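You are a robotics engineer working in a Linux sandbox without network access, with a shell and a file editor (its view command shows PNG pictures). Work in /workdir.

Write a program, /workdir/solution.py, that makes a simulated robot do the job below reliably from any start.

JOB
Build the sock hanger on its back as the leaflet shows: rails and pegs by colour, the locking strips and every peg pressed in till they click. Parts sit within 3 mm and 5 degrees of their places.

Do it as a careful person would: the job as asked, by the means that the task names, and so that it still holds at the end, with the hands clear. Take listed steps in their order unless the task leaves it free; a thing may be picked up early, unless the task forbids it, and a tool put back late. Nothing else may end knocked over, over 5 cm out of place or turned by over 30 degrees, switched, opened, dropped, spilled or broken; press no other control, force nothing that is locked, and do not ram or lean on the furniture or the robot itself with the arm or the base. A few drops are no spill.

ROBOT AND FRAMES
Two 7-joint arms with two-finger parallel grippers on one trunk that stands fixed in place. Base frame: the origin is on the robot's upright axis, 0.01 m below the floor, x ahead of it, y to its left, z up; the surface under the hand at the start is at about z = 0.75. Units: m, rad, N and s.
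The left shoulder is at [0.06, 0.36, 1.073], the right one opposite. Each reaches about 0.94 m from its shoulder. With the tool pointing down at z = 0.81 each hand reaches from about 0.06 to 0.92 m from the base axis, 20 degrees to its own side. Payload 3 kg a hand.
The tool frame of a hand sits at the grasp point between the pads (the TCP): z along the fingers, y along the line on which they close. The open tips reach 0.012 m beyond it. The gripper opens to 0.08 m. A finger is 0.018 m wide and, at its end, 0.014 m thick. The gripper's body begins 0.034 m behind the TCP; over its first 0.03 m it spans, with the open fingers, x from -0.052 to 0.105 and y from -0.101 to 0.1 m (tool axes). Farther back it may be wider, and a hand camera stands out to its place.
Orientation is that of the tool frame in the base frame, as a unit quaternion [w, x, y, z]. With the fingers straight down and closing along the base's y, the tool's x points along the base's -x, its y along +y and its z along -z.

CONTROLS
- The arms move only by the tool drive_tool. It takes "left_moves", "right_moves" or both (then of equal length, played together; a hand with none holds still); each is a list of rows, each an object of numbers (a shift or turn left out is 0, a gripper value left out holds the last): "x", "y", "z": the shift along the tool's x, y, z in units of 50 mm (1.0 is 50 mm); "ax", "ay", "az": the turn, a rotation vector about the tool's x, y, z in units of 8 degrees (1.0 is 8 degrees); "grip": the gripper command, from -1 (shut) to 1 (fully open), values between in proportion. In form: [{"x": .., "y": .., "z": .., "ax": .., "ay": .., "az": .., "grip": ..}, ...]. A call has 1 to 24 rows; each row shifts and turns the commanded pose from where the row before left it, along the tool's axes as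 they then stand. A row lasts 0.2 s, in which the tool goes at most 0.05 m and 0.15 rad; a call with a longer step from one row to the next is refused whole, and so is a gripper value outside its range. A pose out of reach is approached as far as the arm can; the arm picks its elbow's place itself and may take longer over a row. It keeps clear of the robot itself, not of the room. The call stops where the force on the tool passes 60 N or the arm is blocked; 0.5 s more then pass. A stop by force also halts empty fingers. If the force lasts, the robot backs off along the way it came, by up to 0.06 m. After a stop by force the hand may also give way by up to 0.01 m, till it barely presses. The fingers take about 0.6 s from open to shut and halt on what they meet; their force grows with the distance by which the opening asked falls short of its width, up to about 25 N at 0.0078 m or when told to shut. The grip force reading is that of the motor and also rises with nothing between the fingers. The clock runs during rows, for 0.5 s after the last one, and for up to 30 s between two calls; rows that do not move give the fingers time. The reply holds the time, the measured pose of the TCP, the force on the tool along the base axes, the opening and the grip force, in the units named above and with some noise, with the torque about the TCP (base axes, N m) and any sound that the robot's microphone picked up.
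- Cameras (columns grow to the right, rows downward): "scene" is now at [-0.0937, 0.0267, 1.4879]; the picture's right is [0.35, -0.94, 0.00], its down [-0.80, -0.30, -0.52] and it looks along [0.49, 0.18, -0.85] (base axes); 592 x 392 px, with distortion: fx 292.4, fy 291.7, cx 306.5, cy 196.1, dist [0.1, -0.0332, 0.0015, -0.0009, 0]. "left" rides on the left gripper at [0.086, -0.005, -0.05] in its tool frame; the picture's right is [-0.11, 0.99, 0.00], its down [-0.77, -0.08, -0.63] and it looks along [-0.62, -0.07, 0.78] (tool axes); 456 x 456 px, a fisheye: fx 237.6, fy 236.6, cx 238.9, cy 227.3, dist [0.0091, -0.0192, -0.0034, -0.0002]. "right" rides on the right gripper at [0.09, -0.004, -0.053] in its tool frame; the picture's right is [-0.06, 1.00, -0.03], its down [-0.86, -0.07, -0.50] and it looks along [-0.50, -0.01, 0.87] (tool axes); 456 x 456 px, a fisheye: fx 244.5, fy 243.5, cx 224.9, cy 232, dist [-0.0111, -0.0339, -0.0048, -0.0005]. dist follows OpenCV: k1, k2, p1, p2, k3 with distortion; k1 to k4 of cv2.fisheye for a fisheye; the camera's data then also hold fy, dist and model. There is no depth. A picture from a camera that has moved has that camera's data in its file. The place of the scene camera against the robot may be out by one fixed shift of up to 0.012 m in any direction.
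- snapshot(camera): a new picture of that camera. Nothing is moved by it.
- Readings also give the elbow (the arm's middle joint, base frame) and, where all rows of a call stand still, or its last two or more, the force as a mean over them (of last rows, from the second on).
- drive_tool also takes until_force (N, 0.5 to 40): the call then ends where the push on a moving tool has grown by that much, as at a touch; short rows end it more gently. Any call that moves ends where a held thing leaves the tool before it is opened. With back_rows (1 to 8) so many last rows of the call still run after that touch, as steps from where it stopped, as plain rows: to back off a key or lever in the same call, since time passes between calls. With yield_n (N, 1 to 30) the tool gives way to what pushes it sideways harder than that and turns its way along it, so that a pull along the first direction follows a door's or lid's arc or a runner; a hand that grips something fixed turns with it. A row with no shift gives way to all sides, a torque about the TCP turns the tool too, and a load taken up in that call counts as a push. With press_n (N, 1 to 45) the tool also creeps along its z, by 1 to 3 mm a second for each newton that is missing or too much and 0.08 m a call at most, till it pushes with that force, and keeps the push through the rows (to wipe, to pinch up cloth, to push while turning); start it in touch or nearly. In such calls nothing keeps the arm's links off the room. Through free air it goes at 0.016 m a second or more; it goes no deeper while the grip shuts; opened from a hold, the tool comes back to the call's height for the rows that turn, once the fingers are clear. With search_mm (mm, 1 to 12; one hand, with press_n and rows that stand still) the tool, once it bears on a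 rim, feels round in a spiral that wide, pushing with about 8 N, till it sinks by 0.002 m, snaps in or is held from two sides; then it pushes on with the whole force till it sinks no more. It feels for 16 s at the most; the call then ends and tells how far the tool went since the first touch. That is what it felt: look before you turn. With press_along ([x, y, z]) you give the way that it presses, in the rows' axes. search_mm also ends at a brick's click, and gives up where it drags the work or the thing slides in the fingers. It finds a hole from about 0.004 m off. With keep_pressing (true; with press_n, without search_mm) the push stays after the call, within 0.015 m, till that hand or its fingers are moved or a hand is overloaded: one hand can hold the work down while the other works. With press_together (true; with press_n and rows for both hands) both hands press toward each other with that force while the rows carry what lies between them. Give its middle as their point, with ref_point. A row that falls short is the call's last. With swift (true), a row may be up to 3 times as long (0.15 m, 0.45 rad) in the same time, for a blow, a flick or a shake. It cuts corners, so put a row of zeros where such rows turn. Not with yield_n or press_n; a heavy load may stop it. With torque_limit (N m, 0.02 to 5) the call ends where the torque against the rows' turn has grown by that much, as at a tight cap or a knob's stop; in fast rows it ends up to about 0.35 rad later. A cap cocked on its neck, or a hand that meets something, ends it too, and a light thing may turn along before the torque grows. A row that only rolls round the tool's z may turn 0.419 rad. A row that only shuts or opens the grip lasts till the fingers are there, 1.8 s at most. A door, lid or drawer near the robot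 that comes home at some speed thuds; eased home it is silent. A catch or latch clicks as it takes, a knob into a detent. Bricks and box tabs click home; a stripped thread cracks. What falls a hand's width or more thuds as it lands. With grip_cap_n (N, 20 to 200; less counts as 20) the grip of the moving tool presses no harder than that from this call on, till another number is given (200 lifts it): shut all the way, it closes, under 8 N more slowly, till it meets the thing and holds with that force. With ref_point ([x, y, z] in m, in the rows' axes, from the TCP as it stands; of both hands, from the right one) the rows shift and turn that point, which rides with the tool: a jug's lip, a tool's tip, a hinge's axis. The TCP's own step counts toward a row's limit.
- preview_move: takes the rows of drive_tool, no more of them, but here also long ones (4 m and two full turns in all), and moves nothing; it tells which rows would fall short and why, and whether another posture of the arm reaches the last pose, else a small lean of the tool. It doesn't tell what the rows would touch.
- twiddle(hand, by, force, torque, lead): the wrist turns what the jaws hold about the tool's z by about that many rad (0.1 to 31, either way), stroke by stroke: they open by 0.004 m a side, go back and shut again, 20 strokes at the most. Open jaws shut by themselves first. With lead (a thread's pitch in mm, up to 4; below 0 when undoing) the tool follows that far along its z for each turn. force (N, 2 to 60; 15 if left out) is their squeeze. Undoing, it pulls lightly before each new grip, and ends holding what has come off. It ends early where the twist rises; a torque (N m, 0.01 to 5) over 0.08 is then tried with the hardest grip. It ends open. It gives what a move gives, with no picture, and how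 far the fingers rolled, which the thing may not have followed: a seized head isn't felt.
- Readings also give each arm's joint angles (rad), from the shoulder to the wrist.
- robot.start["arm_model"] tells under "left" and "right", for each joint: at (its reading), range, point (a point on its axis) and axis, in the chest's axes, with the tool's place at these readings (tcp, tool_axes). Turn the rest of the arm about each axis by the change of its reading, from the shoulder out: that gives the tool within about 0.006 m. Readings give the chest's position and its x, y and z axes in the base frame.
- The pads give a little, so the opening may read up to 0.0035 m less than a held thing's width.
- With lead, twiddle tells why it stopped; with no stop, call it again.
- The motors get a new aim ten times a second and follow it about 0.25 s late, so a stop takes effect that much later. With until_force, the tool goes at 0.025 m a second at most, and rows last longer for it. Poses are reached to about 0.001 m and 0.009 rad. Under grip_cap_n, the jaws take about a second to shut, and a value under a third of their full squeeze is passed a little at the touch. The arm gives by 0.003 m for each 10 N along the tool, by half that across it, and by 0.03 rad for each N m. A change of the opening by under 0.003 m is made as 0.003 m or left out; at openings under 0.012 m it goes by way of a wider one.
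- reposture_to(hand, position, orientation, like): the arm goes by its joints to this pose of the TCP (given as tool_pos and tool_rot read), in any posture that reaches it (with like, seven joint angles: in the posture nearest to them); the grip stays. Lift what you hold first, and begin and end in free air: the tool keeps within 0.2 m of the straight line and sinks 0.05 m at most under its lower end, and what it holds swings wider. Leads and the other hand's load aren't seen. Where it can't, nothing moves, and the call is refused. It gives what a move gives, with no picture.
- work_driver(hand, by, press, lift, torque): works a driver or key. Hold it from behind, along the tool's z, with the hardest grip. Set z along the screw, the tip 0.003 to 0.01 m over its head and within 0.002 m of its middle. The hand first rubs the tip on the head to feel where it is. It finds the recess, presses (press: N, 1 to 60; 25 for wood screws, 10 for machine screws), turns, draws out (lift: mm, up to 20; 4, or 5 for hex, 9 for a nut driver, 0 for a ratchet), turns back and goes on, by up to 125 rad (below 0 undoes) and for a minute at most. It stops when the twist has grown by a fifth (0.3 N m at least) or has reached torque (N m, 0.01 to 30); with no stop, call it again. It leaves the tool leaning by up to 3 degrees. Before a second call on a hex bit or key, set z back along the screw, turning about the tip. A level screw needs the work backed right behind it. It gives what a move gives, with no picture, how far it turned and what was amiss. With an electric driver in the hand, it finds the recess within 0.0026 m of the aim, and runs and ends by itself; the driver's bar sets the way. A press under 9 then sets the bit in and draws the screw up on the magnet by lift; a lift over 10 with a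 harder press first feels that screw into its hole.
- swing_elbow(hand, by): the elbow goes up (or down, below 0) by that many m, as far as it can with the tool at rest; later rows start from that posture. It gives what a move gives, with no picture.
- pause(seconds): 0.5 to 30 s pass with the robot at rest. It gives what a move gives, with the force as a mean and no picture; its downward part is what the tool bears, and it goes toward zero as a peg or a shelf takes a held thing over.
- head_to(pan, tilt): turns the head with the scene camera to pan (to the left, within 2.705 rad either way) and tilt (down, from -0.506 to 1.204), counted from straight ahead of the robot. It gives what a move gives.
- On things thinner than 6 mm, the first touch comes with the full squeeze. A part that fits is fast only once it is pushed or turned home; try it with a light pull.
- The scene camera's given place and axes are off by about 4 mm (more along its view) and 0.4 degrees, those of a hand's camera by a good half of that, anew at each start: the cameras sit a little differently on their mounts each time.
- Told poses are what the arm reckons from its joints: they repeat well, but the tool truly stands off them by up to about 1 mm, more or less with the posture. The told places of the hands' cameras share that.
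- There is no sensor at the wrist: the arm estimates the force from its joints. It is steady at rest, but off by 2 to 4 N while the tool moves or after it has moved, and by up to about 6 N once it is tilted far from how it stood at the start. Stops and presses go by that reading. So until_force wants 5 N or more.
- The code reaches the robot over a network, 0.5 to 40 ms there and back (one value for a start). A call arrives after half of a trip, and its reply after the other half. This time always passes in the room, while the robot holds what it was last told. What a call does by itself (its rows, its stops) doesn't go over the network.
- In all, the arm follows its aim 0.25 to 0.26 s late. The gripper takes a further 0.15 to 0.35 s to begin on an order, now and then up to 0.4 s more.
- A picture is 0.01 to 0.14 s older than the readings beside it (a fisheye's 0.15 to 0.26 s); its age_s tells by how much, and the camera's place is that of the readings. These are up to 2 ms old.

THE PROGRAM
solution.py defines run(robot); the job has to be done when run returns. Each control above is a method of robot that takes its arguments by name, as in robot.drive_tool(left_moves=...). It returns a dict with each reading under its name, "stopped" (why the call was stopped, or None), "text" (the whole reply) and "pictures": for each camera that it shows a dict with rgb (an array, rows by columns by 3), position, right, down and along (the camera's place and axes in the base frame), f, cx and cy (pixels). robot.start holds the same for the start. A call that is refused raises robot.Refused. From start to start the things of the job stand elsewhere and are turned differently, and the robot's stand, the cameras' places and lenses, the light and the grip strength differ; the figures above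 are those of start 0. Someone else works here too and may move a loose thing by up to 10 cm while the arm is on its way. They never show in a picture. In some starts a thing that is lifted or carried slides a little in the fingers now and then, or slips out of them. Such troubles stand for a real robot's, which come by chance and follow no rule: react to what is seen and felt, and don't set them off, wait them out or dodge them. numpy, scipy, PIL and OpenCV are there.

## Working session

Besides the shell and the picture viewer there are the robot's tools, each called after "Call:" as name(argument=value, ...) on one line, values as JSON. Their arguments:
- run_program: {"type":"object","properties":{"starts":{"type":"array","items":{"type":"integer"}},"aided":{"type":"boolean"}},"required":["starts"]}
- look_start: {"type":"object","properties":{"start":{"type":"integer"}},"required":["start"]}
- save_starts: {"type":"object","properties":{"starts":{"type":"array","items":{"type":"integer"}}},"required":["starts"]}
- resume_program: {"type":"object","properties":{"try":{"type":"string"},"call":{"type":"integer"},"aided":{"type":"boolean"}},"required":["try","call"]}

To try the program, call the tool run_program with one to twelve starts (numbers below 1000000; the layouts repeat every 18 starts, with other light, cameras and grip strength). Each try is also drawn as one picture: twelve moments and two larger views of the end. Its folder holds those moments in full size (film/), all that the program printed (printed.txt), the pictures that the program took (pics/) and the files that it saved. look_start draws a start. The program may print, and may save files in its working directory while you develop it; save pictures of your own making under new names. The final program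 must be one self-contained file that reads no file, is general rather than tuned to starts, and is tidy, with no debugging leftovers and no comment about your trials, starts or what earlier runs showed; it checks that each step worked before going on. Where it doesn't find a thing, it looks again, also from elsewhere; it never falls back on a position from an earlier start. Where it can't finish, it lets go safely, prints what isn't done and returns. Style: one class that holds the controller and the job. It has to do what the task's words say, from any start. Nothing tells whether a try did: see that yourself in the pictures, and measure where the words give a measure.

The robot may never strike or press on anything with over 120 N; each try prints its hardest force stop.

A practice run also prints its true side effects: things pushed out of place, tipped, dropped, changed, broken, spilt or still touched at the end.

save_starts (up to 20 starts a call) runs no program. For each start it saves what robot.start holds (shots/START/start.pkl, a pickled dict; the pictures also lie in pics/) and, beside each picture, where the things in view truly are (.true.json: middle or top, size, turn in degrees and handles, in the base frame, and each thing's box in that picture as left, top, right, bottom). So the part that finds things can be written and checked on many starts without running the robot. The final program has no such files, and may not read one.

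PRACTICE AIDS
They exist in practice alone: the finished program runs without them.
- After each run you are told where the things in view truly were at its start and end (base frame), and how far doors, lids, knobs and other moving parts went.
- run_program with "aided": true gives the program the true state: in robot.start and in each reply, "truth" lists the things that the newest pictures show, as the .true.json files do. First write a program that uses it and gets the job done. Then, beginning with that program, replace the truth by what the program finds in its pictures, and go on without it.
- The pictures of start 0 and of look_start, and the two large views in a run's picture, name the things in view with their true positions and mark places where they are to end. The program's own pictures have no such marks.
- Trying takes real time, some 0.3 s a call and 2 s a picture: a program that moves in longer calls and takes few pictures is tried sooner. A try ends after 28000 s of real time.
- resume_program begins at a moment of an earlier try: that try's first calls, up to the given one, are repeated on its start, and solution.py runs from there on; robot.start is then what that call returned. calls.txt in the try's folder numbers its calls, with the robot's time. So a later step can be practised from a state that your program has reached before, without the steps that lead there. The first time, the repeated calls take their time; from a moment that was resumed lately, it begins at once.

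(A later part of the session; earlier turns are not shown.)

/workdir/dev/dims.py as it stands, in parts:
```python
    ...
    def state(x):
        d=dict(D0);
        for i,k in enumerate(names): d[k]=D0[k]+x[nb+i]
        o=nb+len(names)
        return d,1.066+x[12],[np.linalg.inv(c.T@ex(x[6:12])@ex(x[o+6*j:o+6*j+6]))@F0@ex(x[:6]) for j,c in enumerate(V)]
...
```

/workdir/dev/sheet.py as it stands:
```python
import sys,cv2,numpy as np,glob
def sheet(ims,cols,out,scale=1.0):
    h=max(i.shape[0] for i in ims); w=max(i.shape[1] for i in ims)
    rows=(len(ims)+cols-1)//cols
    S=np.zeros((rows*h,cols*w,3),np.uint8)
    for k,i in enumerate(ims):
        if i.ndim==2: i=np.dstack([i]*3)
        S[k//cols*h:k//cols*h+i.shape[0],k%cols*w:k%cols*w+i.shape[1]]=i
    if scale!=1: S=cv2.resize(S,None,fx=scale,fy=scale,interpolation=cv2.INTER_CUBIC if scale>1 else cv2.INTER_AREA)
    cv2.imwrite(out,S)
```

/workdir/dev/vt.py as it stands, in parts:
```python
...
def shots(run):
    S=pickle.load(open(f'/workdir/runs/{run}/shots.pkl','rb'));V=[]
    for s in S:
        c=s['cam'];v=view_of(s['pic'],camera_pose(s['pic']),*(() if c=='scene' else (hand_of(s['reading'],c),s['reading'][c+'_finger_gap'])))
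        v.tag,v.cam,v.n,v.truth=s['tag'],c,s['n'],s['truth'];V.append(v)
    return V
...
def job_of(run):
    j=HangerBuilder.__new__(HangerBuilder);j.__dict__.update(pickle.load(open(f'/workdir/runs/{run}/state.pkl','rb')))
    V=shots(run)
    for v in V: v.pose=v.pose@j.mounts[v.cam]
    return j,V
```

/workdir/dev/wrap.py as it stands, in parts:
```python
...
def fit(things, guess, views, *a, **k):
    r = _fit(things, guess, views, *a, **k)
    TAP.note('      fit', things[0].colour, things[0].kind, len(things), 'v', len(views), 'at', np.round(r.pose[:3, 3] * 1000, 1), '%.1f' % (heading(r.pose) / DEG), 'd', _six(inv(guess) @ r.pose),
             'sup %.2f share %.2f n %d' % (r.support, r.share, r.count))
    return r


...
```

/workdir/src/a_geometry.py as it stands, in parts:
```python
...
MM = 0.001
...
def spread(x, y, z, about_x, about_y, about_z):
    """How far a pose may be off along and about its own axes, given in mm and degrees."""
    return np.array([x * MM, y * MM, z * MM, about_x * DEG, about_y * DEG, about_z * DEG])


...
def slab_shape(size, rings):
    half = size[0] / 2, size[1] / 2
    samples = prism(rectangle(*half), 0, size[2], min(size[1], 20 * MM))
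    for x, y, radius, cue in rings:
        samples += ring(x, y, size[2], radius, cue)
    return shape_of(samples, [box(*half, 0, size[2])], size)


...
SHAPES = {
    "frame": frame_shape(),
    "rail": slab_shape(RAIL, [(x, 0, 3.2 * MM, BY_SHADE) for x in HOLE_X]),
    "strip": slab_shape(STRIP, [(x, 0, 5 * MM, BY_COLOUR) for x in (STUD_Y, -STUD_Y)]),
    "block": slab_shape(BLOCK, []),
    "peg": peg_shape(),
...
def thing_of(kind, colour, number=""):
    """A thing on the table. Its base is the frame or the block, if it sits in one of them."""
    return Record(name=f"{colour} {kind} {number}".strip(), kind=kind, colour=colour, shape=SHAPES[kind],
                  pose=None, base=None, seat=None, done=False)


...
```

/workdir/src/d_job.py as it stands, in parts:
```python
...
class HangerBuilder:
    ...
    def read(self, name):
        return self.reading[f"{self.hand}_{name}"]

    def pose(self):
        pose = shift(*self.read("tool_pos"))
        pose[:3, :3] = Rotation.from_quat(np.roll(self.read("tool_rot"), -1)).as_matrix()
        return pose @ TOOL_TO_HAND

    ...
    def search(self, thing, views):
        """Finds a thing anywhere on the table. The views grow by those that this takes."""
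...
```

View /workdir/tmp/a.png

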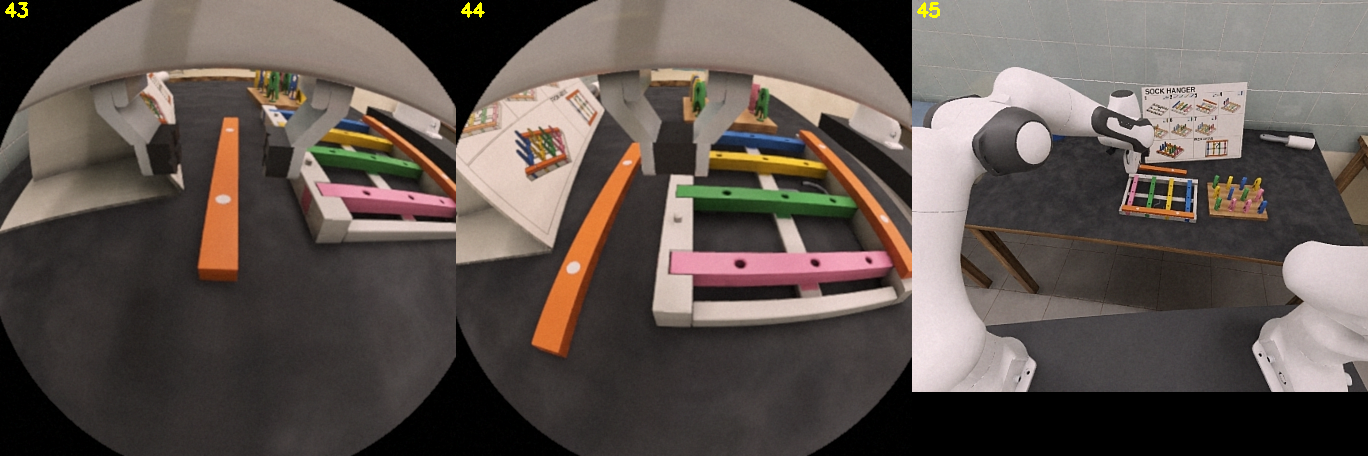

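```bash
cd /workdir && grep -n "^==" runs/022_start51/trace.txt | tr '\n' ' '; n=$(grep -n "^== blue peg" runs/022_start51/trace.txt | sed -n 3p | cut -d: -f2-); python3 dev/tr.py 022_start51 "$n" 75
```

```text
144:== green rail 186:== yellow rail 226:== blue rail 268:== pink rail 308:== orange strip 1 331:== orange strip 2 352:== blue peg 10 438:== blue peg 9 480:== blue peg 1 641:== yellow peg 5 731:== yellow peg 2 909:== yellow peg 8 959:== green peg 11 1027:== green peg 4 == blue peg 10
-- take blue peg 10 left 0.09 [0. 0. 52.17 0. 0. 180.] gap 29.8 to blue rail [50.95 0. 4.51 0. 0. 0.]
156 l 14 649.0 -83.3 848.1 y -87.7 L-0.3 -0.2 F [-1.7 0.7 1.1] g30.9 0.1 
157 snapshot left #43 take blue peg 10
 fit wood block 13 v 1 at [592.2 -69.8 739.5] 11.4 d [0.52 0.69 0.96 -0.11 -0.06 0.22] sup 0.97 share 0.99 n 118
158 l 2 649.4 -83.1 836.1 y -87.2 L-0.0 -0.3 F [-1.3 -1.3 0.9] g30.9 0.0 
159 l 1 uf12 649.9 -82.8 799.0 y -87.2 L-0.1 0.2 F [-2.4 -1.5 0.1] g30.9 0.0 
160 l 1 {'grip_cap_n': 36} 649.9 -82.8 798.9 y -87.2 L-0.1 0.2 F [-2.4 -1.6 0.5] g11.8 34.6 
161 l 3 649.5 -82.7 814.6 y -87.2 L-0.1 0.2 F [-1.3 -0.6 -3.0] g11.8 34.7  | [-0. -0.6 -1.8] t0/0.1
162 l 19 650.7 374.6 852.2 y 2.2 L-0.4 0.9 F [-2.1 -0.3 0.8] g11.8 35.1  | [-0.2 -0.6 -1.4] t1/0.7
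163 snapshot left #44 line blue peg 10
 fit blue peg 1 v 1 at [650.4 374.2 799.5] -177.5 d [0.02 -0.12 -0.04 0.16 0.02 0.22] sup 0.24 share 0.80 n 75
 fit white frame 7 v 1 at [605.7 266.8 738.] 2.1 d [0.53 0.62 -0.25 0.22 -0.39 0.03] sup 0.80 share 0.88 n 727
 fit blue rail 1 v 1 at [600.5 372.4 746.6] 2.2 d [-0.14 -0.1 -0. 0. 0.01 0.05] sup 0.96 share 0.98 n 142
164 l 6 651.0 373.6 834.6 y 1.9 L-0.5 0.4 F [-1.3 -1.1 1.3] g11.8 34.9  | [0.2 -0.4 -1.7] t1/0.6
 hold changed [0.02 -0.12 -0.04 0.16 0.02 0.22]
165 l 2 uf7 650.9 375.2 804.4 y 1.9 L-0.3 0.3 F [-0.8 -2.3 -0.5] g11.8 34.7 STOP  | [0.1 0.2 -1.5] t0/0.5
166 l 2 651.5 373.9 804.3 y 1.8 L0.1 0.5 F [-2.6 -0.6 3.9] g11.8 34.9  | [-0.3 0.1 -1.4] t0/0.1
167 l 2 651.5 373.9 804.3 y 1.8 L0.1 0.3 F [-2.1 -1.4 9.4] g11.8 34.9  | [-0.3 0.1 -1.4] t0/0.1
168 l 2 651.8 374.3 804.2 y 2.1 L-0.3 0.5 F [-2.6 -0.9 13.1] g11.8 35.1  | [0. 0.3 -1.3] t0/0.5
169 l 2 651.9 374.3 804.2 y 2.1 L-0.2 0.3 F [-2.7 0.1 18.7] g11.8 35.3  | [0.2 0.4 -1.3] t0/0.4
170 l 2 651.7 374.0 804.3 y 2.1 L-0.1 0.5 F [-0.7 -0.2 1.1] g11.8 35.1  | [-0.1 0.1 -1.4] t0/0.3
 pushed blue peg 10 0.5 False
171 l 3 652.0 373.7 821.0 y 2.1 L-0.2 0.3 F [-2.2 -2.1 -2.8] g11.8 35.3  | [0.2 -0.2 -1.1] t0/0.4
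172 l 7 600.1 373.1 854.1 y 2.1 L0.0 0.5 F [-1.2 -0.7 -2.7] g11.8 35.0  | [-0.7 0.3 -1.2] t0/0.2
173 snapshot left #45 line blue peg 10
 fit blue peg 1 v 1 at [600.3 372.8 801.3] -177.6 d [0.01 0.35 -0.03 0.01 0.01 0.1] sup 0.13 share 0.76 n 93
 fit white frame 7 v 1 at [605.1 266.4 738.1] 2.3 d [-0.66 -0.32 0.04 0.27 -0.01 0.16] sup 0.78 share 0.84 n 720
 fit blue rail 1 v 1 at [599.9 371.7 747.2] 2.3 d [0.39 -0.24 0.02 0. 0.02 -0.07] sup 0.82 share 0.93 n 96
174 l 6 600.0 371.1 835.3 y 1.5 L0.5 0.6 F [-2.9 -2.1 0.4] g11.8 34.8  | [0.2 0.1 -1.4] t0/0.3
 hold changed [0.01 0.35 -0.03 0.01 0.01 0.1]
175 l 2 uf7 599.9 372.0 804.3 y 1.9 L0.0 0.5 F [-1.3 0.0 2.4] g11.8 35.2 STOP  | [0.1 -0.2 -1.4] t0/0.2
176 l 2 600.1 372.0 804.2 y 1.9 L0.0 0.6 F [-2.4 0.1 7.0] g11.8 34.8  | [0.3 -0.2 -1.3] t0/0.3
177 l 2 600.3 371.6 804.2 y 1.9 L0.4 0.5 F [-2.2 -0.5 11.6] g11.8 35.0  | [0.5 -0.5 -1.3] t0/0.2
178 l 2 600.4 371.8 804.2 y 1.9 L0.2 0.5 F [-3.3 -1.1 16.0] g11.8 35.2  | [-0.4 -0.3 -1.3] t0/0.1
179 l 2 600.5 371.6 804.3 y 2.1 L0.4 0.5 F [-1.2 -0.5 2.1] g11.8 35.1  | [-0.3 -0.5 -1.4] t0/0.2
 pushed blue peg 10 -0.2 False
180 l 3 600.0 371.4 821.1 y 2.1 L0.4 0.5 F [-4.0 -0.8 -2.6] g11.8 35.0  | [0.2 -0.7 -1.2] t0/0.2
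181 l 7 548.9 370.1 854.3 y 2.2 L0.0 0.5 F [-1.8 -0.7 0.8] g11.8 35.1  | [0.1 -0.1 -1.4] t0/0.2
182 snapshot left #46 line blue peg 10
 fit blue peg 1 v 1 at [549. 370. 801.5] -177.5 d [0.01 -0.22 -0.02 -0.06 0. -0.04] sup 0.01 share 0.76 n 100
 fit white frame 7 v 1 at [605.3 266.8 738.1] 2.4 d [0.2 0.34 0.09 -0.21 0.06 0.06] sup 0.81 share 0.86 n 646
 fit blue rail 1 v 1 at [599.5 372.1 746.9] 2.3 d [-0.48 -0.04 -0.02 0. -0.01 0.01] sup 0.96 share 1.00 n 50
183 l 6 549.0 370.0 835.4 y 1.8 L0.1 0.6 F [-2.3 -2.4 0.6] g11.8 35.3  | [0.1 0. -1.5] t0/0.2
 hold changed [0.01 -0.22 -0.02 -0.06 0. -0.04]
184 l 2 uf7 549.0 370.4 810.2 y 1.8 L0.1 0.6 F [-0.9 -1.2 1.4] g11.8 35.0 STOP  | [0.2 0.4 -1.3] t0/0.2
185 l 2 548.6 370.3 810.1 y 1.8 L-0.3 0.3 F [-0.8 0.4 5.5] g11.8 34.5  | [-0.2 0.2 -1.2] t0/0.4
186 l 2 548.7 369.9 810.0 y 2.4 L0.1 0.2 F [-2.0 0.3 11.0] g11.8 34.9  | [-0. -0.1 -1.1] t0/0.2
187 l 2 549.0 370.2 809.4 y 1.8 L-0.1 0.7 F [-3.8 -1.4 15.9] g11.8 35.2  | [0.1 0.1 -1.5] t0/0.4
188 l 2 548.9 370.2 809.1 y 1.8 L-0.1 0.5 F [-2.4 -1.9 18.5] g11.8 35.2  | [0.1 0.2 -1.2] t0/0.2
189 l 2 549.5 370.1 808.7 y 1.9 L-0.1 0.5 F [-3.8 -1.5 24.8] g11.8 35.3  | [0.7 0. -1.8] t0/0.2
190 l 2 549.6 370.2 808.3 y 2.4 L-0.2 0.5 F [-2.5 -1.2 27.6] g11.8 34.8  | [-0.2 0.1 -1.4] t0/0.3
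191 l 2 549.2 370.3 804.1 y 1.9 L-0.3 0.2 F [-1.0 -0.9 21.8] g11.8 35.5 {'heard': 'snap'} | [0.5 0.2 -1.2] t0/0.5
192 l 2 549.1 370.2 804.4 y 1.9 L-0.3 0.2 F [-1.1 -0.2 0.6] g11.8 35.1  | [0.4 0.1 -1.5] t0/0.5
 pushed blue peg 10 0.1 True
193 l 1 549.1 370.2 804.3 y 1.9 L-0.3 0.2 F [-1.3 -0.3 0.9] g19.8 0.1 
194 l 5 548.8 370.2 854.6 y 1.9 L-0.3 0.2 F [-0.2 0.4 0.0] g19.8 0.1 
== blue peg 9
-- take blue peg 9 left 0.09 [0. 0. 52.17 0. 0. 180.] gap 29.8 to blue rail [50.95 0. 4.51 0. 0. 0.]
195 l 18 659.7 -130.2 850.5 y -84.3 L0.2 -0.6 F [-1.4 -0.2 -0.8] g29.8 0.1 
196 snapshot left #47 take blue peg 9
 fit wood block 12 v 1 at [592.2 -70. 739.5] 11.3 d [-0.08 -0.23 0. 0.01 -0.01 -0.02] sup 1.00 share 1.00 n 70
197 l 2 659.5 -131.5 836.9 y -84.4 L-0.4 -0.1 F [-1.7 -0.6 0.7] g29.8 0.1 
198 l 1 uf12 659.3 -130.7 798.6 y -84.3 L0.0 0.2 F [-2.5 -0.9 0.7] g29.8 0.0 
199 l 1 {'grip_cap_n': 36} 659.4 -130.7 798.6 y -84.3 L0.0 0.2 F [-2.4 -0.9 1.0] g11.8 35.7 
200 l 3 659.1 -131.1 814.0 y -84.3 L0.1 0.1 F [-1.1 -1.3 -3.9] g11.8 35.0  | [-0.3 -0. -1.6] t0/0.2
201 l 20 651.5 374.9 854.6 y 2.2 L0.1 0.2 F [-1.5 -1.2 -1.4] g11.8 34.9  | [-1. -0.3 -2.2] t0/0.1
202 snapshot left #48 line blue peg 9
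 fit blue peg 1 v 1 at [652. 374.9 802.3] -178.1 d [0.01 -0.18 -0.04 0.09 0.01 -0.19] sup 0.13 share 0.76 n 100
 fit white frame 8 v 1 at [605.2 266.7 738.] 2.3 d [-0.08 -0.09 -0.15 0.02 -0.14 -0.03] sup 0.78 share 0.85 n 679
 fit blue rail 1 v 1 at [599.5 371.8 746.8] 2.4 d [-0.05 -0.18 0.04 0. -0. 0.12] sup 0.92 share 0.94 n 106
203 l 6 650.0 374.3 834.9 y 2.7 L-0.4 0.4 F [-0.5 -1.5 1.1] g11.8 35.0  | [-0.5 0.2 -1.4] t1/0.6
 hold changed [0.01 -0.18 -0.04 0.09 0.01 -0.19]
204 l 2 uf7 650.2 373.9 810.8 y 2.7 L-0.3 0.2 F [-1.4 0.6 0.2] g11.8 34.5 STOP  | [-1.3 -0.2 -1.3] t0/0.5
205 l 2 650.1 373.8 810.8 y 2.7 L0.0 0.1 F [-1.5 -0.4 3.9] g11.8 35.0  | [-0.3 -0.2 -1.3] t0/0.2
206 l 2 650.1 373.9 810.7 y 2.7 L0.0 0.1 F [-2.9 -0.6 9.6] g11.8 35.6  | [-0.3 -0.1 -1.2] t0/0.2
207 l 2 650.3 374.0 810.6 y 2.7 L0.0 0.2 F [-4.1 -0.4 13.7] g11.8 34.8  | [-1.2 0. -1.1] t0/0.1
208 l 2 650.1 374.6 809.3 y 2.7 L0.1 -0.0 F [-3.2 0.2 15.8] g11.8 35.1  | [-1.3 -0.3 -1.9] t0/0.3
209 l 2 650.8 374.6 808.9 y 2.7 L-0.1 0.5 F [-4.9 1.1 19.4] g11.8 34.6  | [-0.8 -0.4 -1.4] t1/0.3
210 l 2 650.3 374.2 808.4 y 2.7 L0.1 -0.1 F [-4.0 0.1 23.7] g11.8 34.8  | [-1. 0.3 -2.] t0/0.4
211 l 2 650.6 374.3 807.1 y 2.9 L-0.1 0.0 F [-3.2 -1.6 26.8] g11.8 35.3  | [-0.8 0.3 -1.7] t0/0.4
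212 l 2 650.2 374.0 803.7 y 2.9 L-0.1 -0.2 F [-1.8 -1.3 23.8] g11.8 35.6 {'heard': 'snap'} | [-1.1 0. -1.3] t0/0.5
213 l 3 649.8 373.6 803.9 y 2.9 L0.2 0.1 F [-2.4 0.3 1.5] g11.8 34.8  | [-0.7 -0.3 -1.5] t0/0.2
 pushed blue peg 9 0.3 True
214 l 1 649.9 373.7 803.9 y 2.9 L0.2 0.1 F [-2.0 0.0 1.3] g19.8 0.0 
215 l 5 650.0 373.4 853.6 y 2.9 L0.2 -0.1 F [-2.8 -0.6 0.4] g19.8 0.1 
== blue peg 1
-- take blue peg 1 left 0.32 [0. 0. 52.17 0. 0. 180.] gap 29.8 to blue rail [0. 0. 4.51 0. 0. 0.]
216 l 19 554.3 -152.0 850.2 y -88.1 L-0.2 -0.5 F [-2.5 -0.9 -1.2] g29.8 0.1 
217 snapshot left #49 take blue peg 1
 fit wood block 11 v 1 at [591.4 -69.6 740.] 11.3 d [-0.64 0.61 0.57 -0.01 -0.08 -0.03] sup 1.00 share 1.00 n 86
218 l 2 553.4 -151.8 836.5 y -88.2 L0.2 0.2 F [-3.4 0.4 0.6] g29.8 0.1 
219 l 1 uf12 553.3 -151.9 799.3 y -88.1 L-0.2 0.0 F [-2.7 -0.9 -0.1] g29.8 0.0 
220 l 1 {'grip_cap_n': 36} 553.3 -151.9 799.1 y -88.1 L-0.2 0.0 F [-2.5 -0.7 0.1] g11.8 35.1 
221 l 3 552.9 -152.1 815.4 y -88.1 L-0.2 0.0 F [-3.5 -1.9 -0.9] g11.8 35.1  | [-0.9 -0.2 -2.2] t0/0.1
222 l 21 601.7 372.8 851.3 y 2.2 L-0.3 0.0 F [-2.7 -1.8 -0.3] g11.8 35.2  | [-1.3 -0.4 -2.1] t0/0.2
223 snapshot left #50 line blue peg 1
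 fit blue peg 1 v 1 at [601.8 372.4 799.2] -177.9 d [-0. 0.11 -0.01 0.26 -0. 0.1] sup 0.01 share 0.70 n 100
 fit white frame 9 v 1 at [604.9 266.6 738.1] 2.4 d [-0.27 -0.1 0.11 0.02 -0.04 0.08] sup 0.84 share 0.89 n 679
 fit blue rail 1 v 1 at [599.1 371.6 747.] 2.4 d [0.07 -0.07 0.04 0. -0. -0.14] sup 0.94 share 0.97 n 61
224 l 6 598.7 371.8 835.2 y 2.7 L0.0 0.1 F [-2.2 0.1 0.2] g11.8 35.4  | [-1.4 -0.2 -3.] t0/0.1
 hold changed [-0. 0.11 -0.01 0.26 -0. 0.1]
225 l 2 uf7 599.5 371.6 811.7 y 2.7 L0.0 0.1 F [-1.3 -1.9 0.1] g11.8 34.9 STOP  | [-1.5 0.6 -2.5] t0/0.1
226 l 3 599.0 371.5 825.9 y 2.7 L0.0 0.1 F [-2.7 0.9 -4.0] g11.8 35.3  | [-1. 0.5 -2.7] t0/0.1
227 l 1 589.6 370.9 826.3 y 2.6 L0.0 0.1 F [-0.6 -0.6 -4.3] g11.8 34.6  | [-0.5 -0.1 -2.1] t0/0.1
228 l 1 uf7 589.1 371.2 812.0 y 2.7 L-0.2 0.1 F [-1.8 0.1 -1.3] g11.8 34.2 STOP  | [-0.9 0.1 -2.8] t0/0.3
 felt f0.4
229 l 3 599.0 371.8 816.5 y 2.2 L-0.4 -0.3 F [-3.9 -3.0 -1.7] g11.8 35.1  | [-0.9 -0.3 -2.7] t0/0.7
230 l 1 uf7 599.3 371.9 812.4 y 2.3 L-0.4 -0.3 F [-2.4 -1.4 -2.3] g11.8 35.0 STOP  | [-0.6 -0.3 -2.6] t0/0.7
```

```bash
cd /workdir && python3 dev/tr.py 022_start51 233 62 | grep -v "felt" | awk '/uf7|fit|snap|push/' | cut -c1-150; grep -A14 "blue rail\b" runs/022_start51/printed.txt | head -0; python3 - <<'E'
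import pickle
S=pickle.load(open('/workdir/runs/022_start51/shots.pkl','rb'))
for i in (49,50,51):
    print(S[i]['n'],[(t['name'],t['centre'],t['yaw'],t['tilt']) for t in S[i]['truth'] if 'blue' in t['name'] or 'frame' in t['name']])
E
```

```text
233 l 2 uf7 589.6 371.8 812.5 y 2.3 L-0.3 -0.2 F [-2.9 -0.8 -0.8] g11.8 34.9 STOP  | [-1.3 -0.3 -2.7] t0/0.6
235 l 1 uf7 599.2 371.3 812.5 y 2.2 L0.3 1.9 F [-2.1 -0.4 0.4] g11.8 34.9 STOP  | [-1.5 0.4 -2.1] t2/1.8
238 l 1 uf7 589.5 371.4 813.1 y 2.2 L0.3 1.9 F [0.3 -1.1 -0.2] g11.8 34.9 STOP  | [-1.2 -0.6 -1.8] t2/1.8
240 l 1 uf7 599.3 371.4 813.5 y 2.6 L-0.2 -1.7 F [-2.5 -1.3 -1.2] g11.8 34.8 STOP  | [-1.2 -0.6 -2.] t2/1.9
243 l 2 uf7 589.5 370.7 813.5 y 2.6 L0.1 -2.1 F [-3.5 -1.6 2.0] g11.8 34.5 STOP  | [-0.8 -0.3 -2.] t2/2.2
245 l 1 uf7 599.2 373.2 813.4 y 2.6 L-0.1 0.1 F [-2.4 0.8 -0.1] g11.8 35.2 STOP  | [-0.8 0.1 -0.7] t0/0.2
248 l 1 uf7 589.3 372.9 811.5 y 2.6 L-0.1 0.1 F [-1.5 -0.6 0.0] g11.8 35.2 STOP  | [-0.8 -0.2 -0.8] t0/0.2
250 l 1 uf7 599.2 370.0 812.4 y 2.1 L-0.3 0.0 F [-2.0 -1.4 0.2] g11.8 35.2 STOP  | [-0.8 -0.2 -3.1] t0/0.5
253 l 2 uf7 589.6 369.7 812.5 y 2.1 L-0.2 0.0 F [-1.2 -1.1 -0.7] g11.8 35.1 STOP  | [-0.4 -0.4 -3.2] t0/0.4
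255 l 1 uf7 599.6 372.0 812.6 y 2.6 L0.3 4.1 F [-2.4 -1.0 -2.4] g11.8 34.8 STOP  | [-0.8 0. -2.3] t4/4.0
258 l 2 uf7 589.6 371.1 812.5 y 2.6 L-0.1 4.1 F [-3.0 0.2 -0.6] g11.8 34.5 STOP  | [-0.8 -0. -2.2] t4/4.0
260 l 1 uf7 599.0 371.7 813.5 y 2.5 L0.0 -3.9 F [-2.5 0.2 -0.5] g11.8 35.3 STOP  | [-0.7 -0.3 -3.] t4/4.0
263 l 2 uf7 589.5 371.7 812.2 y 2.5 L0.0 -3.9 F [-2.8 0.3 -1.4] g11.8 35.0 STOP  | [-1.2 -0.2 -2.7] t4/4.0
265 l 1 uf7 599.2 371.5 813.5 y 2.3 L-0.2 5.9 F [-4.0 -0.3 -1.0] g11.8 34.9 STOP  | [-0.8 0.3 -1.8] t6/5.7
268 l 2 uf7 588.8 371.3 813.6 y 2.3 L-0.2 5.9 F [-1.7 0.4 -0.9] g11.8 35.2 STOP  | [-1.2 0.1 -1.9] t6/5.7
270 l 1 uf7 599.5 372.1 813.3 y 2.5 L0.1 -5.5 F [-1.3 -1.7 -0.3] g11.8 35.2 STOP  | [-0.6 0.2 -2.1] t5/5.6
273 l 2 uf7 589.9 371.6 813.1 y 2.5 L0.1 -5.6 F [-3.0 -1.1 -0.6] g11.8 34.8 STOP  | [-1.2 -0.3 -1.9] t5/5.7
276 snapshot left #51 line blue peg 1
 fit blue peg 1 v 1 at [599.3 372.1 801.7] -177.8 d [-0.01 -0.5 0.05 -0.01 -0.02 -0.2] sup 0.35 share 0.71 n 75
 fit white frame 9 v 1 at [600.6 268.2 738.3] 4.0 d [-4.26 1.8 0.23 0.02 0. 1.59] sup 0.86 share 0.90 n 716
 fit blue rail 1 v 1 at [591.8 373.2 747.2] 3.9 d [-0.06 0.14 0.01 -0. -0. -0.03] sup 0.90 share 0.93 n 71
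278 l 2 uf7 591.9 373.1 810.7 y 4.0 L-0.2 0.2 F [-2.1 -0.2 -0.4] g11.8 34.9 STOP  | [-1.2 0.5 -0.8] t1/0.4
286 l 2 592.2 372.6 804.2 y 4.1 L-0.0 -0.2 F [-0.1 2.7 26.2] g11.8 35.4 {'heard': 'snap'} | [-0.7 0.1 -0.3] t0/0.3
 pushed blue peg 1 -1.1 True
291 snapshot left #52 take yellow peg 5
 fit wood block 10 v 1 at [591.7 -70. 739.8] 11.3 d [0.18 -0.45 -0.27 0.02 0.01 -0.04] sup 1.00 share 1.00 n 92
217 [('hanger frame', [0.605, 0.266, 0.751], -88.0, 0), ('blue rail', [0.6, 0.372, 0.752], 92.0, 0), ('blue swivel peg', [0.651, 0.374, 0.785], 93.0, 0), ('blue swivel peg', [0.553, -0.153, 0.779], -180.0, 0), ('blue swivel peg', [0.549, 0.37, 0.785], -88.0, 0)]
223 [('hanger frame', [0.605, 0.266, 0.751], -88.0, 0), ('blue rail', [0.6, 0.372, 0.752], 92.0, 0), ('blue swivel peg', [0.651, 0.374, 0.785], 93.0, 0), ('blue swivel peg', [0.603, 0.373, 0.832], -88.0, 0), ('blue swivel peg', [0.549, 0.37, 0.785], -88.0, 0)]
276 [('hanger frame', [0.601, 0.268, 0.751], -86.0, 0), ('blue rail', [0.593, 0.373, 0.752], 94.0, 0), ('blue swivel peg', [0.644, 0.377, 0.785], 94.0, 0), ('blue swivel peg', [0.6, 0.372, 0.836], -88.0, 0), ('blue swivel peg', [0.542, 0.37, 0.785], -87.0, 0)]
```

```bash
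cd /workdir && for r in runs/022_start36 runs/022_start48 runs/020_start38; do head -c 700 $r/printed.txt; echo; done; python3 dev/tr.py 022_start51 "== green peg 4" 42 | grep -v " fit \|hold ch" | cut -c1-130
```

```text
s1.064 G28  yRl. gRl. pRlw. bRr{slid@115 1 2 t4}wwwww. oSl! oSl! bPl..! bPl.! bPl! yPl.! yPl.! yPl! gPl! gPl.! gPl{slid@370 1 4 t2}! pPl! pPl.! pPl! tilts 

s1.059 G32  yRl. gRl. bRl. pRl. oSl! oSlw! bPr..l! bPr.! bPr! yPr! yPr.! yPr! gPr! gPr! gPr! pPr.! pPr.! pPr! tilts 

s1.008 G24  gRl. bRl. pRl. yRl. oSl! oSl! bPl(h 1 -2 p2)! bPl(h -1 -2 p-2)! bPr! yPr(h -1 -1 p3)..l(h 3 -3 p-2)! yPl(h 0 -2 p-2).! yPl(h 1 -2 p1)! gPl(h 1 -3 p2)! gPl(h 0 -2 p3)! gPl(h -3 0 p3)! pPl(h 0 -2 p4)..(h 0 1 p-3)! pPl(h 1 -1 p-2)! pPl! tilts 

== green peg 4
-- take green peg 4 left 0.04 [0. 0. 52.17 0. 0. 180.] gap 29.8 to green rail [50.95 0. 4.51 0. 0. 0.]
470 l 12 523.2 -7.9 849.0 y -47.2 L-0.2 -0.3 F [-2.1 0.3 -0.4] g29.8 0.1 
471 snapshot left #64 take green peg 4
472 l 2 524.5 -7.1 835.4 y -47.1 L-0.2 0.2 F [-1.8 0.1 -1.4] g29.8 0.0 
473 l 1 uf12 525.7 -6.9 797.4 y -47.2 L-0.3 -0.4 F [-2.7 -1.6 1.4] g29.8 0.0 
474 l 1 {'grip_cap_n': 36} 525.7 -6.8 797.4 y -47.2 L-0.3 -0.4 F [-2.3 -1.3 1.7] g11.8 35.1 
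475 l 3 525.7 -6.4 813.7 y -47.2 L-0.3 -0.4 F [-1.1 0.7 -1.0] g11.8 34.5  | [0.7 -0.4 -0.7] t2/0.3
476 l 12 657.2 236.8 854.5 y 4.0 L-0.0 -0.2 F [-0.9 -0.5 -1.4] g11.8 34.4  | [0.1 0.3 -0.5] t2/0.0
477 snapshot left #65 line green peg 4
478 l 6 657.8 236.4 834.0 y 4.0 L0.6 -0.2 F [-3.0 -1.5 0.5] g11.8 34.7  | [0.6 0.1 -1.] t2/0.2
479 l 2 uf7 657.4 236.1 811.5 y 4.0 L0.6 -0.1 F [-2.8 1.4 1.3] g11.8 35.4 STOP  | [0.2 -0.1 -0.5] t2/0.2
480 l 2 657.6 236.2 811.5 y 4.1 L0.1 -0.2 F [-4.0 1.1 5.4] g11.8 35.3  | [0.4 -0.2 -0.5] t2/0.2
481 l 2 657.4 236.3 806.3 y 4.1 L0.6 -0.1 F [-2.3 0.4 1.7] g11.8 35.1  | [0.2 0.1 -1.3] t2/0.2
482 l 2 657.6 236.2 803.8 y 4.1 L0.6 -0.1 F [-2.3 0.9 1.0] g11.8 35.0  | [0.4 -0.1 -0.8] t2/0.2
483 l 2 658.0 236.1 803.1 y 4.1 L0.1 -0.2 F [-3.2 -0.9 3.7] g11.8 35.2  | [-0.2 -0.3 -1.1] t2/0.2
484 l 2 658.6 235.7 802.8 y 4.2 L0.5 -0.0 F [-1.3 0.0 8.4] g11.8 35.0  | [0.3 -0.6 -0.8] t2/0.2
485 l 2 658.2 235.8 802.7 y 3.7 L0.4 -0.5 F [-2.3 0.6 11.3] g11.8 35.3  | [0.1 -0.5 -0.7] t2/0.3
486 l 2 658.2 236.0 802.7 y 4.2 L-0.0 -0.6 F [-3.3 -1.2 16.3] g11.8 35.4  | [0.1 -0.4 -0.7] t1/0.5
487 l 2 658.1 236.4 803.1 y 4.2 L-0.4 -0.6 F [-2.3 0.7 -0.1] g11.8 35.3  | [0.1 -0.1 -1.1] t2/0.8
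 pushed green peg 4 -0.5 False
488 l 3 658.0 235.4 819.6 y 4.2 L-0.4 -0.6 F [-2.9 1.7 -1.7] g11.8 35.4  | [-0.1 -0.1 -0.6] t2/0.8
489 l 11 556.3 229.9 854.0 y 4.2 L0.8 -0.1 F [-2.3 -0.3 1.4] g11.8 35.2  | [0.1 -0.3 -1.] t2/0.5
490 snapshot left #66 line green peg 4
491 l 6 554.1 229.2 834.3 y 4.4 L-0.1 -0.2 F [-1.4 -0.9 0.3] g11.8 35.2  | [-0.1 -0.4 -0.3] t2/0.4
492 l 2 uf7 553.5 228.1 811.5 y 4.4 L0.5 -0.0 F [-3.2 1.2 1.5] g11.8 34.9 STOP  | [0.3 -0.3 -0.5] t2/0.3
493 l 2 554.4 230.0 811.4 y 4.2 L0.1 0.1 F [-4.4 -2.0 8.0] g11.8 34.9  | [0.1 -0.5 -0.4] t2/0.3
494 l 2 554.6 229.9 811.3 y 4.2 L0.2 -0.0 F [-6.7 -2.1 12.5] g11.8 34.7  | [0.3 -0.6 -0.3] t2/0.2
495 l 2 554.5 229.6 811.3 y 4.4 L0.3 -0.2 F [-6.4 0.9 17.1] g11.8 35.6  | [0.4 0.1 -0.3] t2/0.1
496 l 2 554.6 229.5 811.2 y 4.4 L0.3 -0.2 F [-8.0 0.4 23.5] g11.8 34.8  | [0.4 0. -0.2] t2/0.1
497 l 2 554.9 229.3 811.3 y 4.7 L0.3 -0.2 F [-7.3 0.8 28.9] g11.8 35.1  | [0.7 -0.2 -0.3] t2/0.1
498 l 2 555.4 229.2 811.2 y 4.4 L0.1 -0.0 F [-7.2 1.4 33.7] g11.8 34.8  | [0.2 -0.3 -1.2] t3/0.2
499 l 2 555.4 228.5 811.4 y 4.5 L0.4 -0.4 F [-5.4 0.6 37.4] g11.8 35.6  | [0.2 -0.9 -1.4] t3/0.3
500 l 2 555.7 229.4 811.0 y 4.5 L-0.2 -0.2 F [-2.7 -3.2 42.8] g11.8 35.2  | [0.5 -0.3 -1.] t3/0.5
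501 l 2 555.3 229.0 810.9 y 4.2 L0.3 -0.7 F [0.0 -2.6 46.2] g11.8 35.3  | [0.3 -0.4 -0.9] t3/0.5
502 l 4 555.6 229.7 811.3 y 4.1 L0.2 -0.5 F [-3.1 -1.3 -0.2] g11.8 35.3  | [0.5 -0.8 -0.3] t3/0.3
 pushed green peg 4 7.6 False
503 l 3 555.7 229.9 825.3 y 4.1 L0.2 -0.5 F [-2.0 -0.1 -2.3] g11.8 34.9  | [0.6 -0.6 -0.3] t3/0.3
504 l 1 545.6 228.6 825.3 y 4.1 L0.2 -0.5 F [-1.6 -0.9 -2.1] g11.8 35.1  | [0.5 0.1 -0.3] t3/0.3
505 l 1 uf7 544.6 228.8 811.3 y 4.1 L0.2 -0.5 F [-1.4 0.8 0.3] g11.8 35.0 STOP  | [0.5 -0.7 -0.3] t3/0.3
 felt f1.2
506 l 3 554.8 229.8 815.5 y 4.7 L0.3 0.1 F [-2.3 -0.7 -0.7] g11.8 34.7  | [0.5 -0.7 -1.8] t3/0.3
507 l 1 uf7 554.7 229.7 811.3 y 4.6 L0.3 0.1 F [-2.3 -0.2 0.7] g11.8 34.7 STOP  | [0.4 -0.8 -1.6] t3/0.3
508 l 3 554.7 229.7 825.1 y 4.7 L0.3 0.1 F [0.2 -1.3 -2.9] g11.8 35.2  | [0.4 -0.8 -1.4] t3/0.3
509 l 1 544.3 229.5 825.6 y 4.2 L0.3 -0.1 F [1.1 1.1 -0.8] g11.8 35.4  | [0.1 0.1 -1.9] t3/0.1
510 l 2 uf7 544.7 228.7 811.5 y 4.2 L0.3 -0.0 F [-2.3 0.8 -0.2] g11.8 34.5 STOP  | [0.4 -0.8 -1.8] t3/0.2
 felt f-0.2
511 l 3 553.7 229.8 815.9 y 4.5 L0.1 1.7 F [-1.7 -0.6 0.6] g11.8 35.4  | [-0.1 -0.8 -2.] t5/1.9
```

```bash
cd /workdir && cat > tmp/bz.py <<'E'
import glob,re,pickle,numpy as np
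exec(open('/workdir/dev/vt.py').read())
for d in sorted(glob.glob('runs/02*')+glob.glob('runs/01[89]*')):
    try:
        st=pickle.load(open(d+'/state.pkl','rb')); L=open(d+'/trace.txt').read().split('\n')
    except Exception as e: continue
    out={}
    for k in ('wood block','white frame'):
        z=[];
        for l in L:
            m=re.search(r'fit %s (\d+) v (\d+) at \[\s*(\S+)\s+(\S+)\s+([\d.]+)\s*\].*sup (\S+)'%k,l)
            if m and float(m[6])>.5: z.append((int(m[2]),float(m[5])-st['table']*1e3))
        z=np.array(z)
        one=z[z[:,0]==1][:,1] if len(z) else []
        if k=='white frame': one=one[3:]
        out[k]=(np.round(z[z[:,0]==3][-1:,1],1) if k=='wood block' else '', '%.1f±%.1f'%(np.median(one),np.std(one)) if len(one) else '')
    S=pickle.load(open(d+'/shots.pkl','rb'))
    fr=[t for s in S[:12] for t in (s['truth'] or []) if 'frame' in t['name']]
    print(d[5:],'s %.3f'%st['scale'],'table %.1f'%(st['table']*1e3),'true %.1f'%((fr[0]['centre'][2]-fr[0]['size'][2]/2)*1e3) if fr else '',fr[0]['size'] if fr else '',out)
E
python3 tmp/bz.py
```

```text
Traceback (most recent call last):
  File "/workdir/tmp/bz.py", line 16, in <module>
    out[k]=(np.round(z[z[:,0]==3][-1:,1],1) if k=='wood block' else '', '%.1f±%.1f'%(np.median(one),np.std(one)) if len(one) else '')
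                       ~^^^^^
IndexError: too many indices for array: array is 1-dimensional, but 2 were indexed
```

```bash
cd /workdir && sed -i 's/z=np.array(z)$/z=np.array(z).reshape(-1,2)/' tmp/bz.py && python3 tmp/bz.py
```

```text
018_start35 s 1.000 table 745.0 true 741.5 [0.279, 0.199, 0.029] {'wood block': (array([], dtype=float64), ''), 'white frame': ('', '')}
019_start35 s 1.000 table 745.0 true 741.5 [0.279, 0.199, 0.029] {'wood block': (array([], dtype=float64), ''), 'white frame': ('', '')}
020_start36 s 1.064 table 749.4 true 748.5 [0.299, 0.213, 0.031] {'wood block': (array([0.6]), ''), 'white frame': ('', '-0.5±0.1')}
020_start38 s 1.008 table 739.6 true 738.5 [0.283, 0.202, 0.029] {'wood block': (array([1.5]), '1.1±0.2'), 'white frame': ('', '-0.2±0.4')}
020_start44 s 0.991 table 739.9 true 738.5 [0.278, 0.199, 0.029] {'wood block': (array([0.2]), '0.2±0.2'), 'white frame': ('', '-0.4±0.3')}
020_start48 s 1.059 table 742.9 true 741.5 [0.297, 0.212, 0.031] {'wood block': (array([-0.]), '0.6±0.0'), 'white frame': ('', '-0.6±0.2')}
020_start51 s 0.981 table 738.1 true 737.0 [0.275, 0.197, 0.028] {'wood block': (array([0.8]), '1.1±0.1'), 'white frame': ('', '-0.2±0.2')}
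020_start52 s 1.041 table 748.8 true 747.0 [0.292, 0.209, 0.03] {'wood block': (array([0.8]), '1.0±0.2'), 'white frame': ('', '-0.1±0.2')}
021_start44 s 0.988 table 740.3 true 738.5 [0.278, 0.199, 0.029] {'wood block': (array([-0.2]), ''), 'white frame': ('', '-0.3±0.4')}
022_start36 s 1.064 table 749.1 true 748.5 [0.299, 0.213, 0.031] {'wood block': (array([0.3]), '0.8±0.2'), 'white frame': ('', '-0.5±0.5')}
022_start44 s 0.989 table 740.3 true 738.5 [0.278, 0.199, 0.029] {'wood block': (array([-0.7]), ''), 'white frame': ('', '-0.8±0.3')}
022_start48 s 1.059 table 742.8 true 741.5 [0.297, 0.212, 0.031] {'wood block': (array([-0.]), '0.2±0.1'), 'white frame': ('', '-0.6±0.3')}
022_start51 s 0.980 table 738.7 true 737.0 [0.275, 0.197, 0.028] {'wood block': (array([-0.2]), '0.8±0.3'), 'white frame': ('', '-0.3±0.3')}
022_start52 s 1.042 table 748.3 true 747.0 [0.292, 0.209, 0.03] {'wood block': (array([0.1]), ''), 'white frame': ('', '-0.3±0.1')}
```

```bash
cd /workdir && cat > tmp/bz2.py <<'E'
exec(open('/workdir/dev/vt.py').read())
import re
runs=['022_start36','022_start48','022_start51','020_start38','020_start44','020_start52']
for run in runs:
    L=open(f'runs/{run}/trace.txt').read().split('\n');E=[];sg=None
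    for l in L:
        m=re.match(r'-- take \w+ peg \d+ (\w+) \S+ \[(.*?)\]',l)
        if m: g=np.array(m[2].split(),float); sg=-1 if norm(g[3:])>90 else 1
        m=re.search(r'true-believed \[(.*?)\]',l)
        if m and sg: e=np.array(m[1].split(),float);E.append(e*(sg,sg,1));sg=None
    print(run,len(E),np.mean(E,0),np.std(E,0))
data=[]
for run in runs:
    j,V=job_of(run)
    vs=[v for v in V if v.tag.startswith('take') and 'peg' in v.tag][:8]
    data.append((j,vs))
for h,k,kk in [(16,1,1),(17,1,1),(18,1,1),(16,1.01,1.01),(16,1.01,1),(16,1,1.01),(15,1,1)]:
    out=[]
    for j,vs in data:
        b=thing_of('block','wood');b.shape=slab_shape((.16*k,.2*kk,h*MM),[]);b.pose=j.block.pose
        sol=[(j.block.pose@s.place,SHAPES['peg'].boxes*j.scale) for s in j.stands]+[(j.frame.pose,j.frame.shape.boxes*j.scale)]
        r=fit([b],b.pose,vs,j.scale,spread(4,4,3,.2,.2,2),sol)
        out.append((r.share,(r.pose[2,3]-j.frame.pose[2,3])*1e3))
    print(h,k,kk,np.mean(out,0),np.array(out)[:,1])
E
python3 tmp/bz2.py
```

```text
022_start36 11 [ 0.2  -0.05 -0.06] [0.73 0.66 0.36]
022_start48 12 [ 0.05 -0.22  0.04] [0.57 0.53 0.36]
022_start51 8 [ 0.49  0.04 -1.75] [0.59 0.55 0.51]
020_start38 12 [ 0.24  0.07 -0.77] [0.64 0.4  0.5 ]
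020_start44 12 [-3.37  0.01 -1.45] [9.02 0.99 1.82]
020_start52 7 [-0.04  0.07 -1.5 ] [0.75 0.49 0.33]
16 1 1 [0.86 0.04] [-1.16  0.56  0.35  0.96 -0.57  0.1 ]
17 1 1 [ 0.86 -0.7 ] [-1.61 -0.18 -0.53  0.32 -1.45 -0.72]
18 1 1 [ 0.83 -1.44] [-2.1  -0.96 -1.4  -0.33 -2.33 -1.52]
16 1.01 1.01 [0.86 0.3 ] [-1.08  0.74  0.72  1.03  0.07  0.31]
16 1.01 1 [0.85 0.22] [-0.78  0.6   1.08  0.5  -0.84  0.77]
16 1 1.01 [0.8  0.01] [-0.82 -0.06 -0.22  1.38  0.14 -0.35]
15 1 1 [0.86 0.79] [-0.58  1.26  1.27  1.65  0.25  0.9 ]
```

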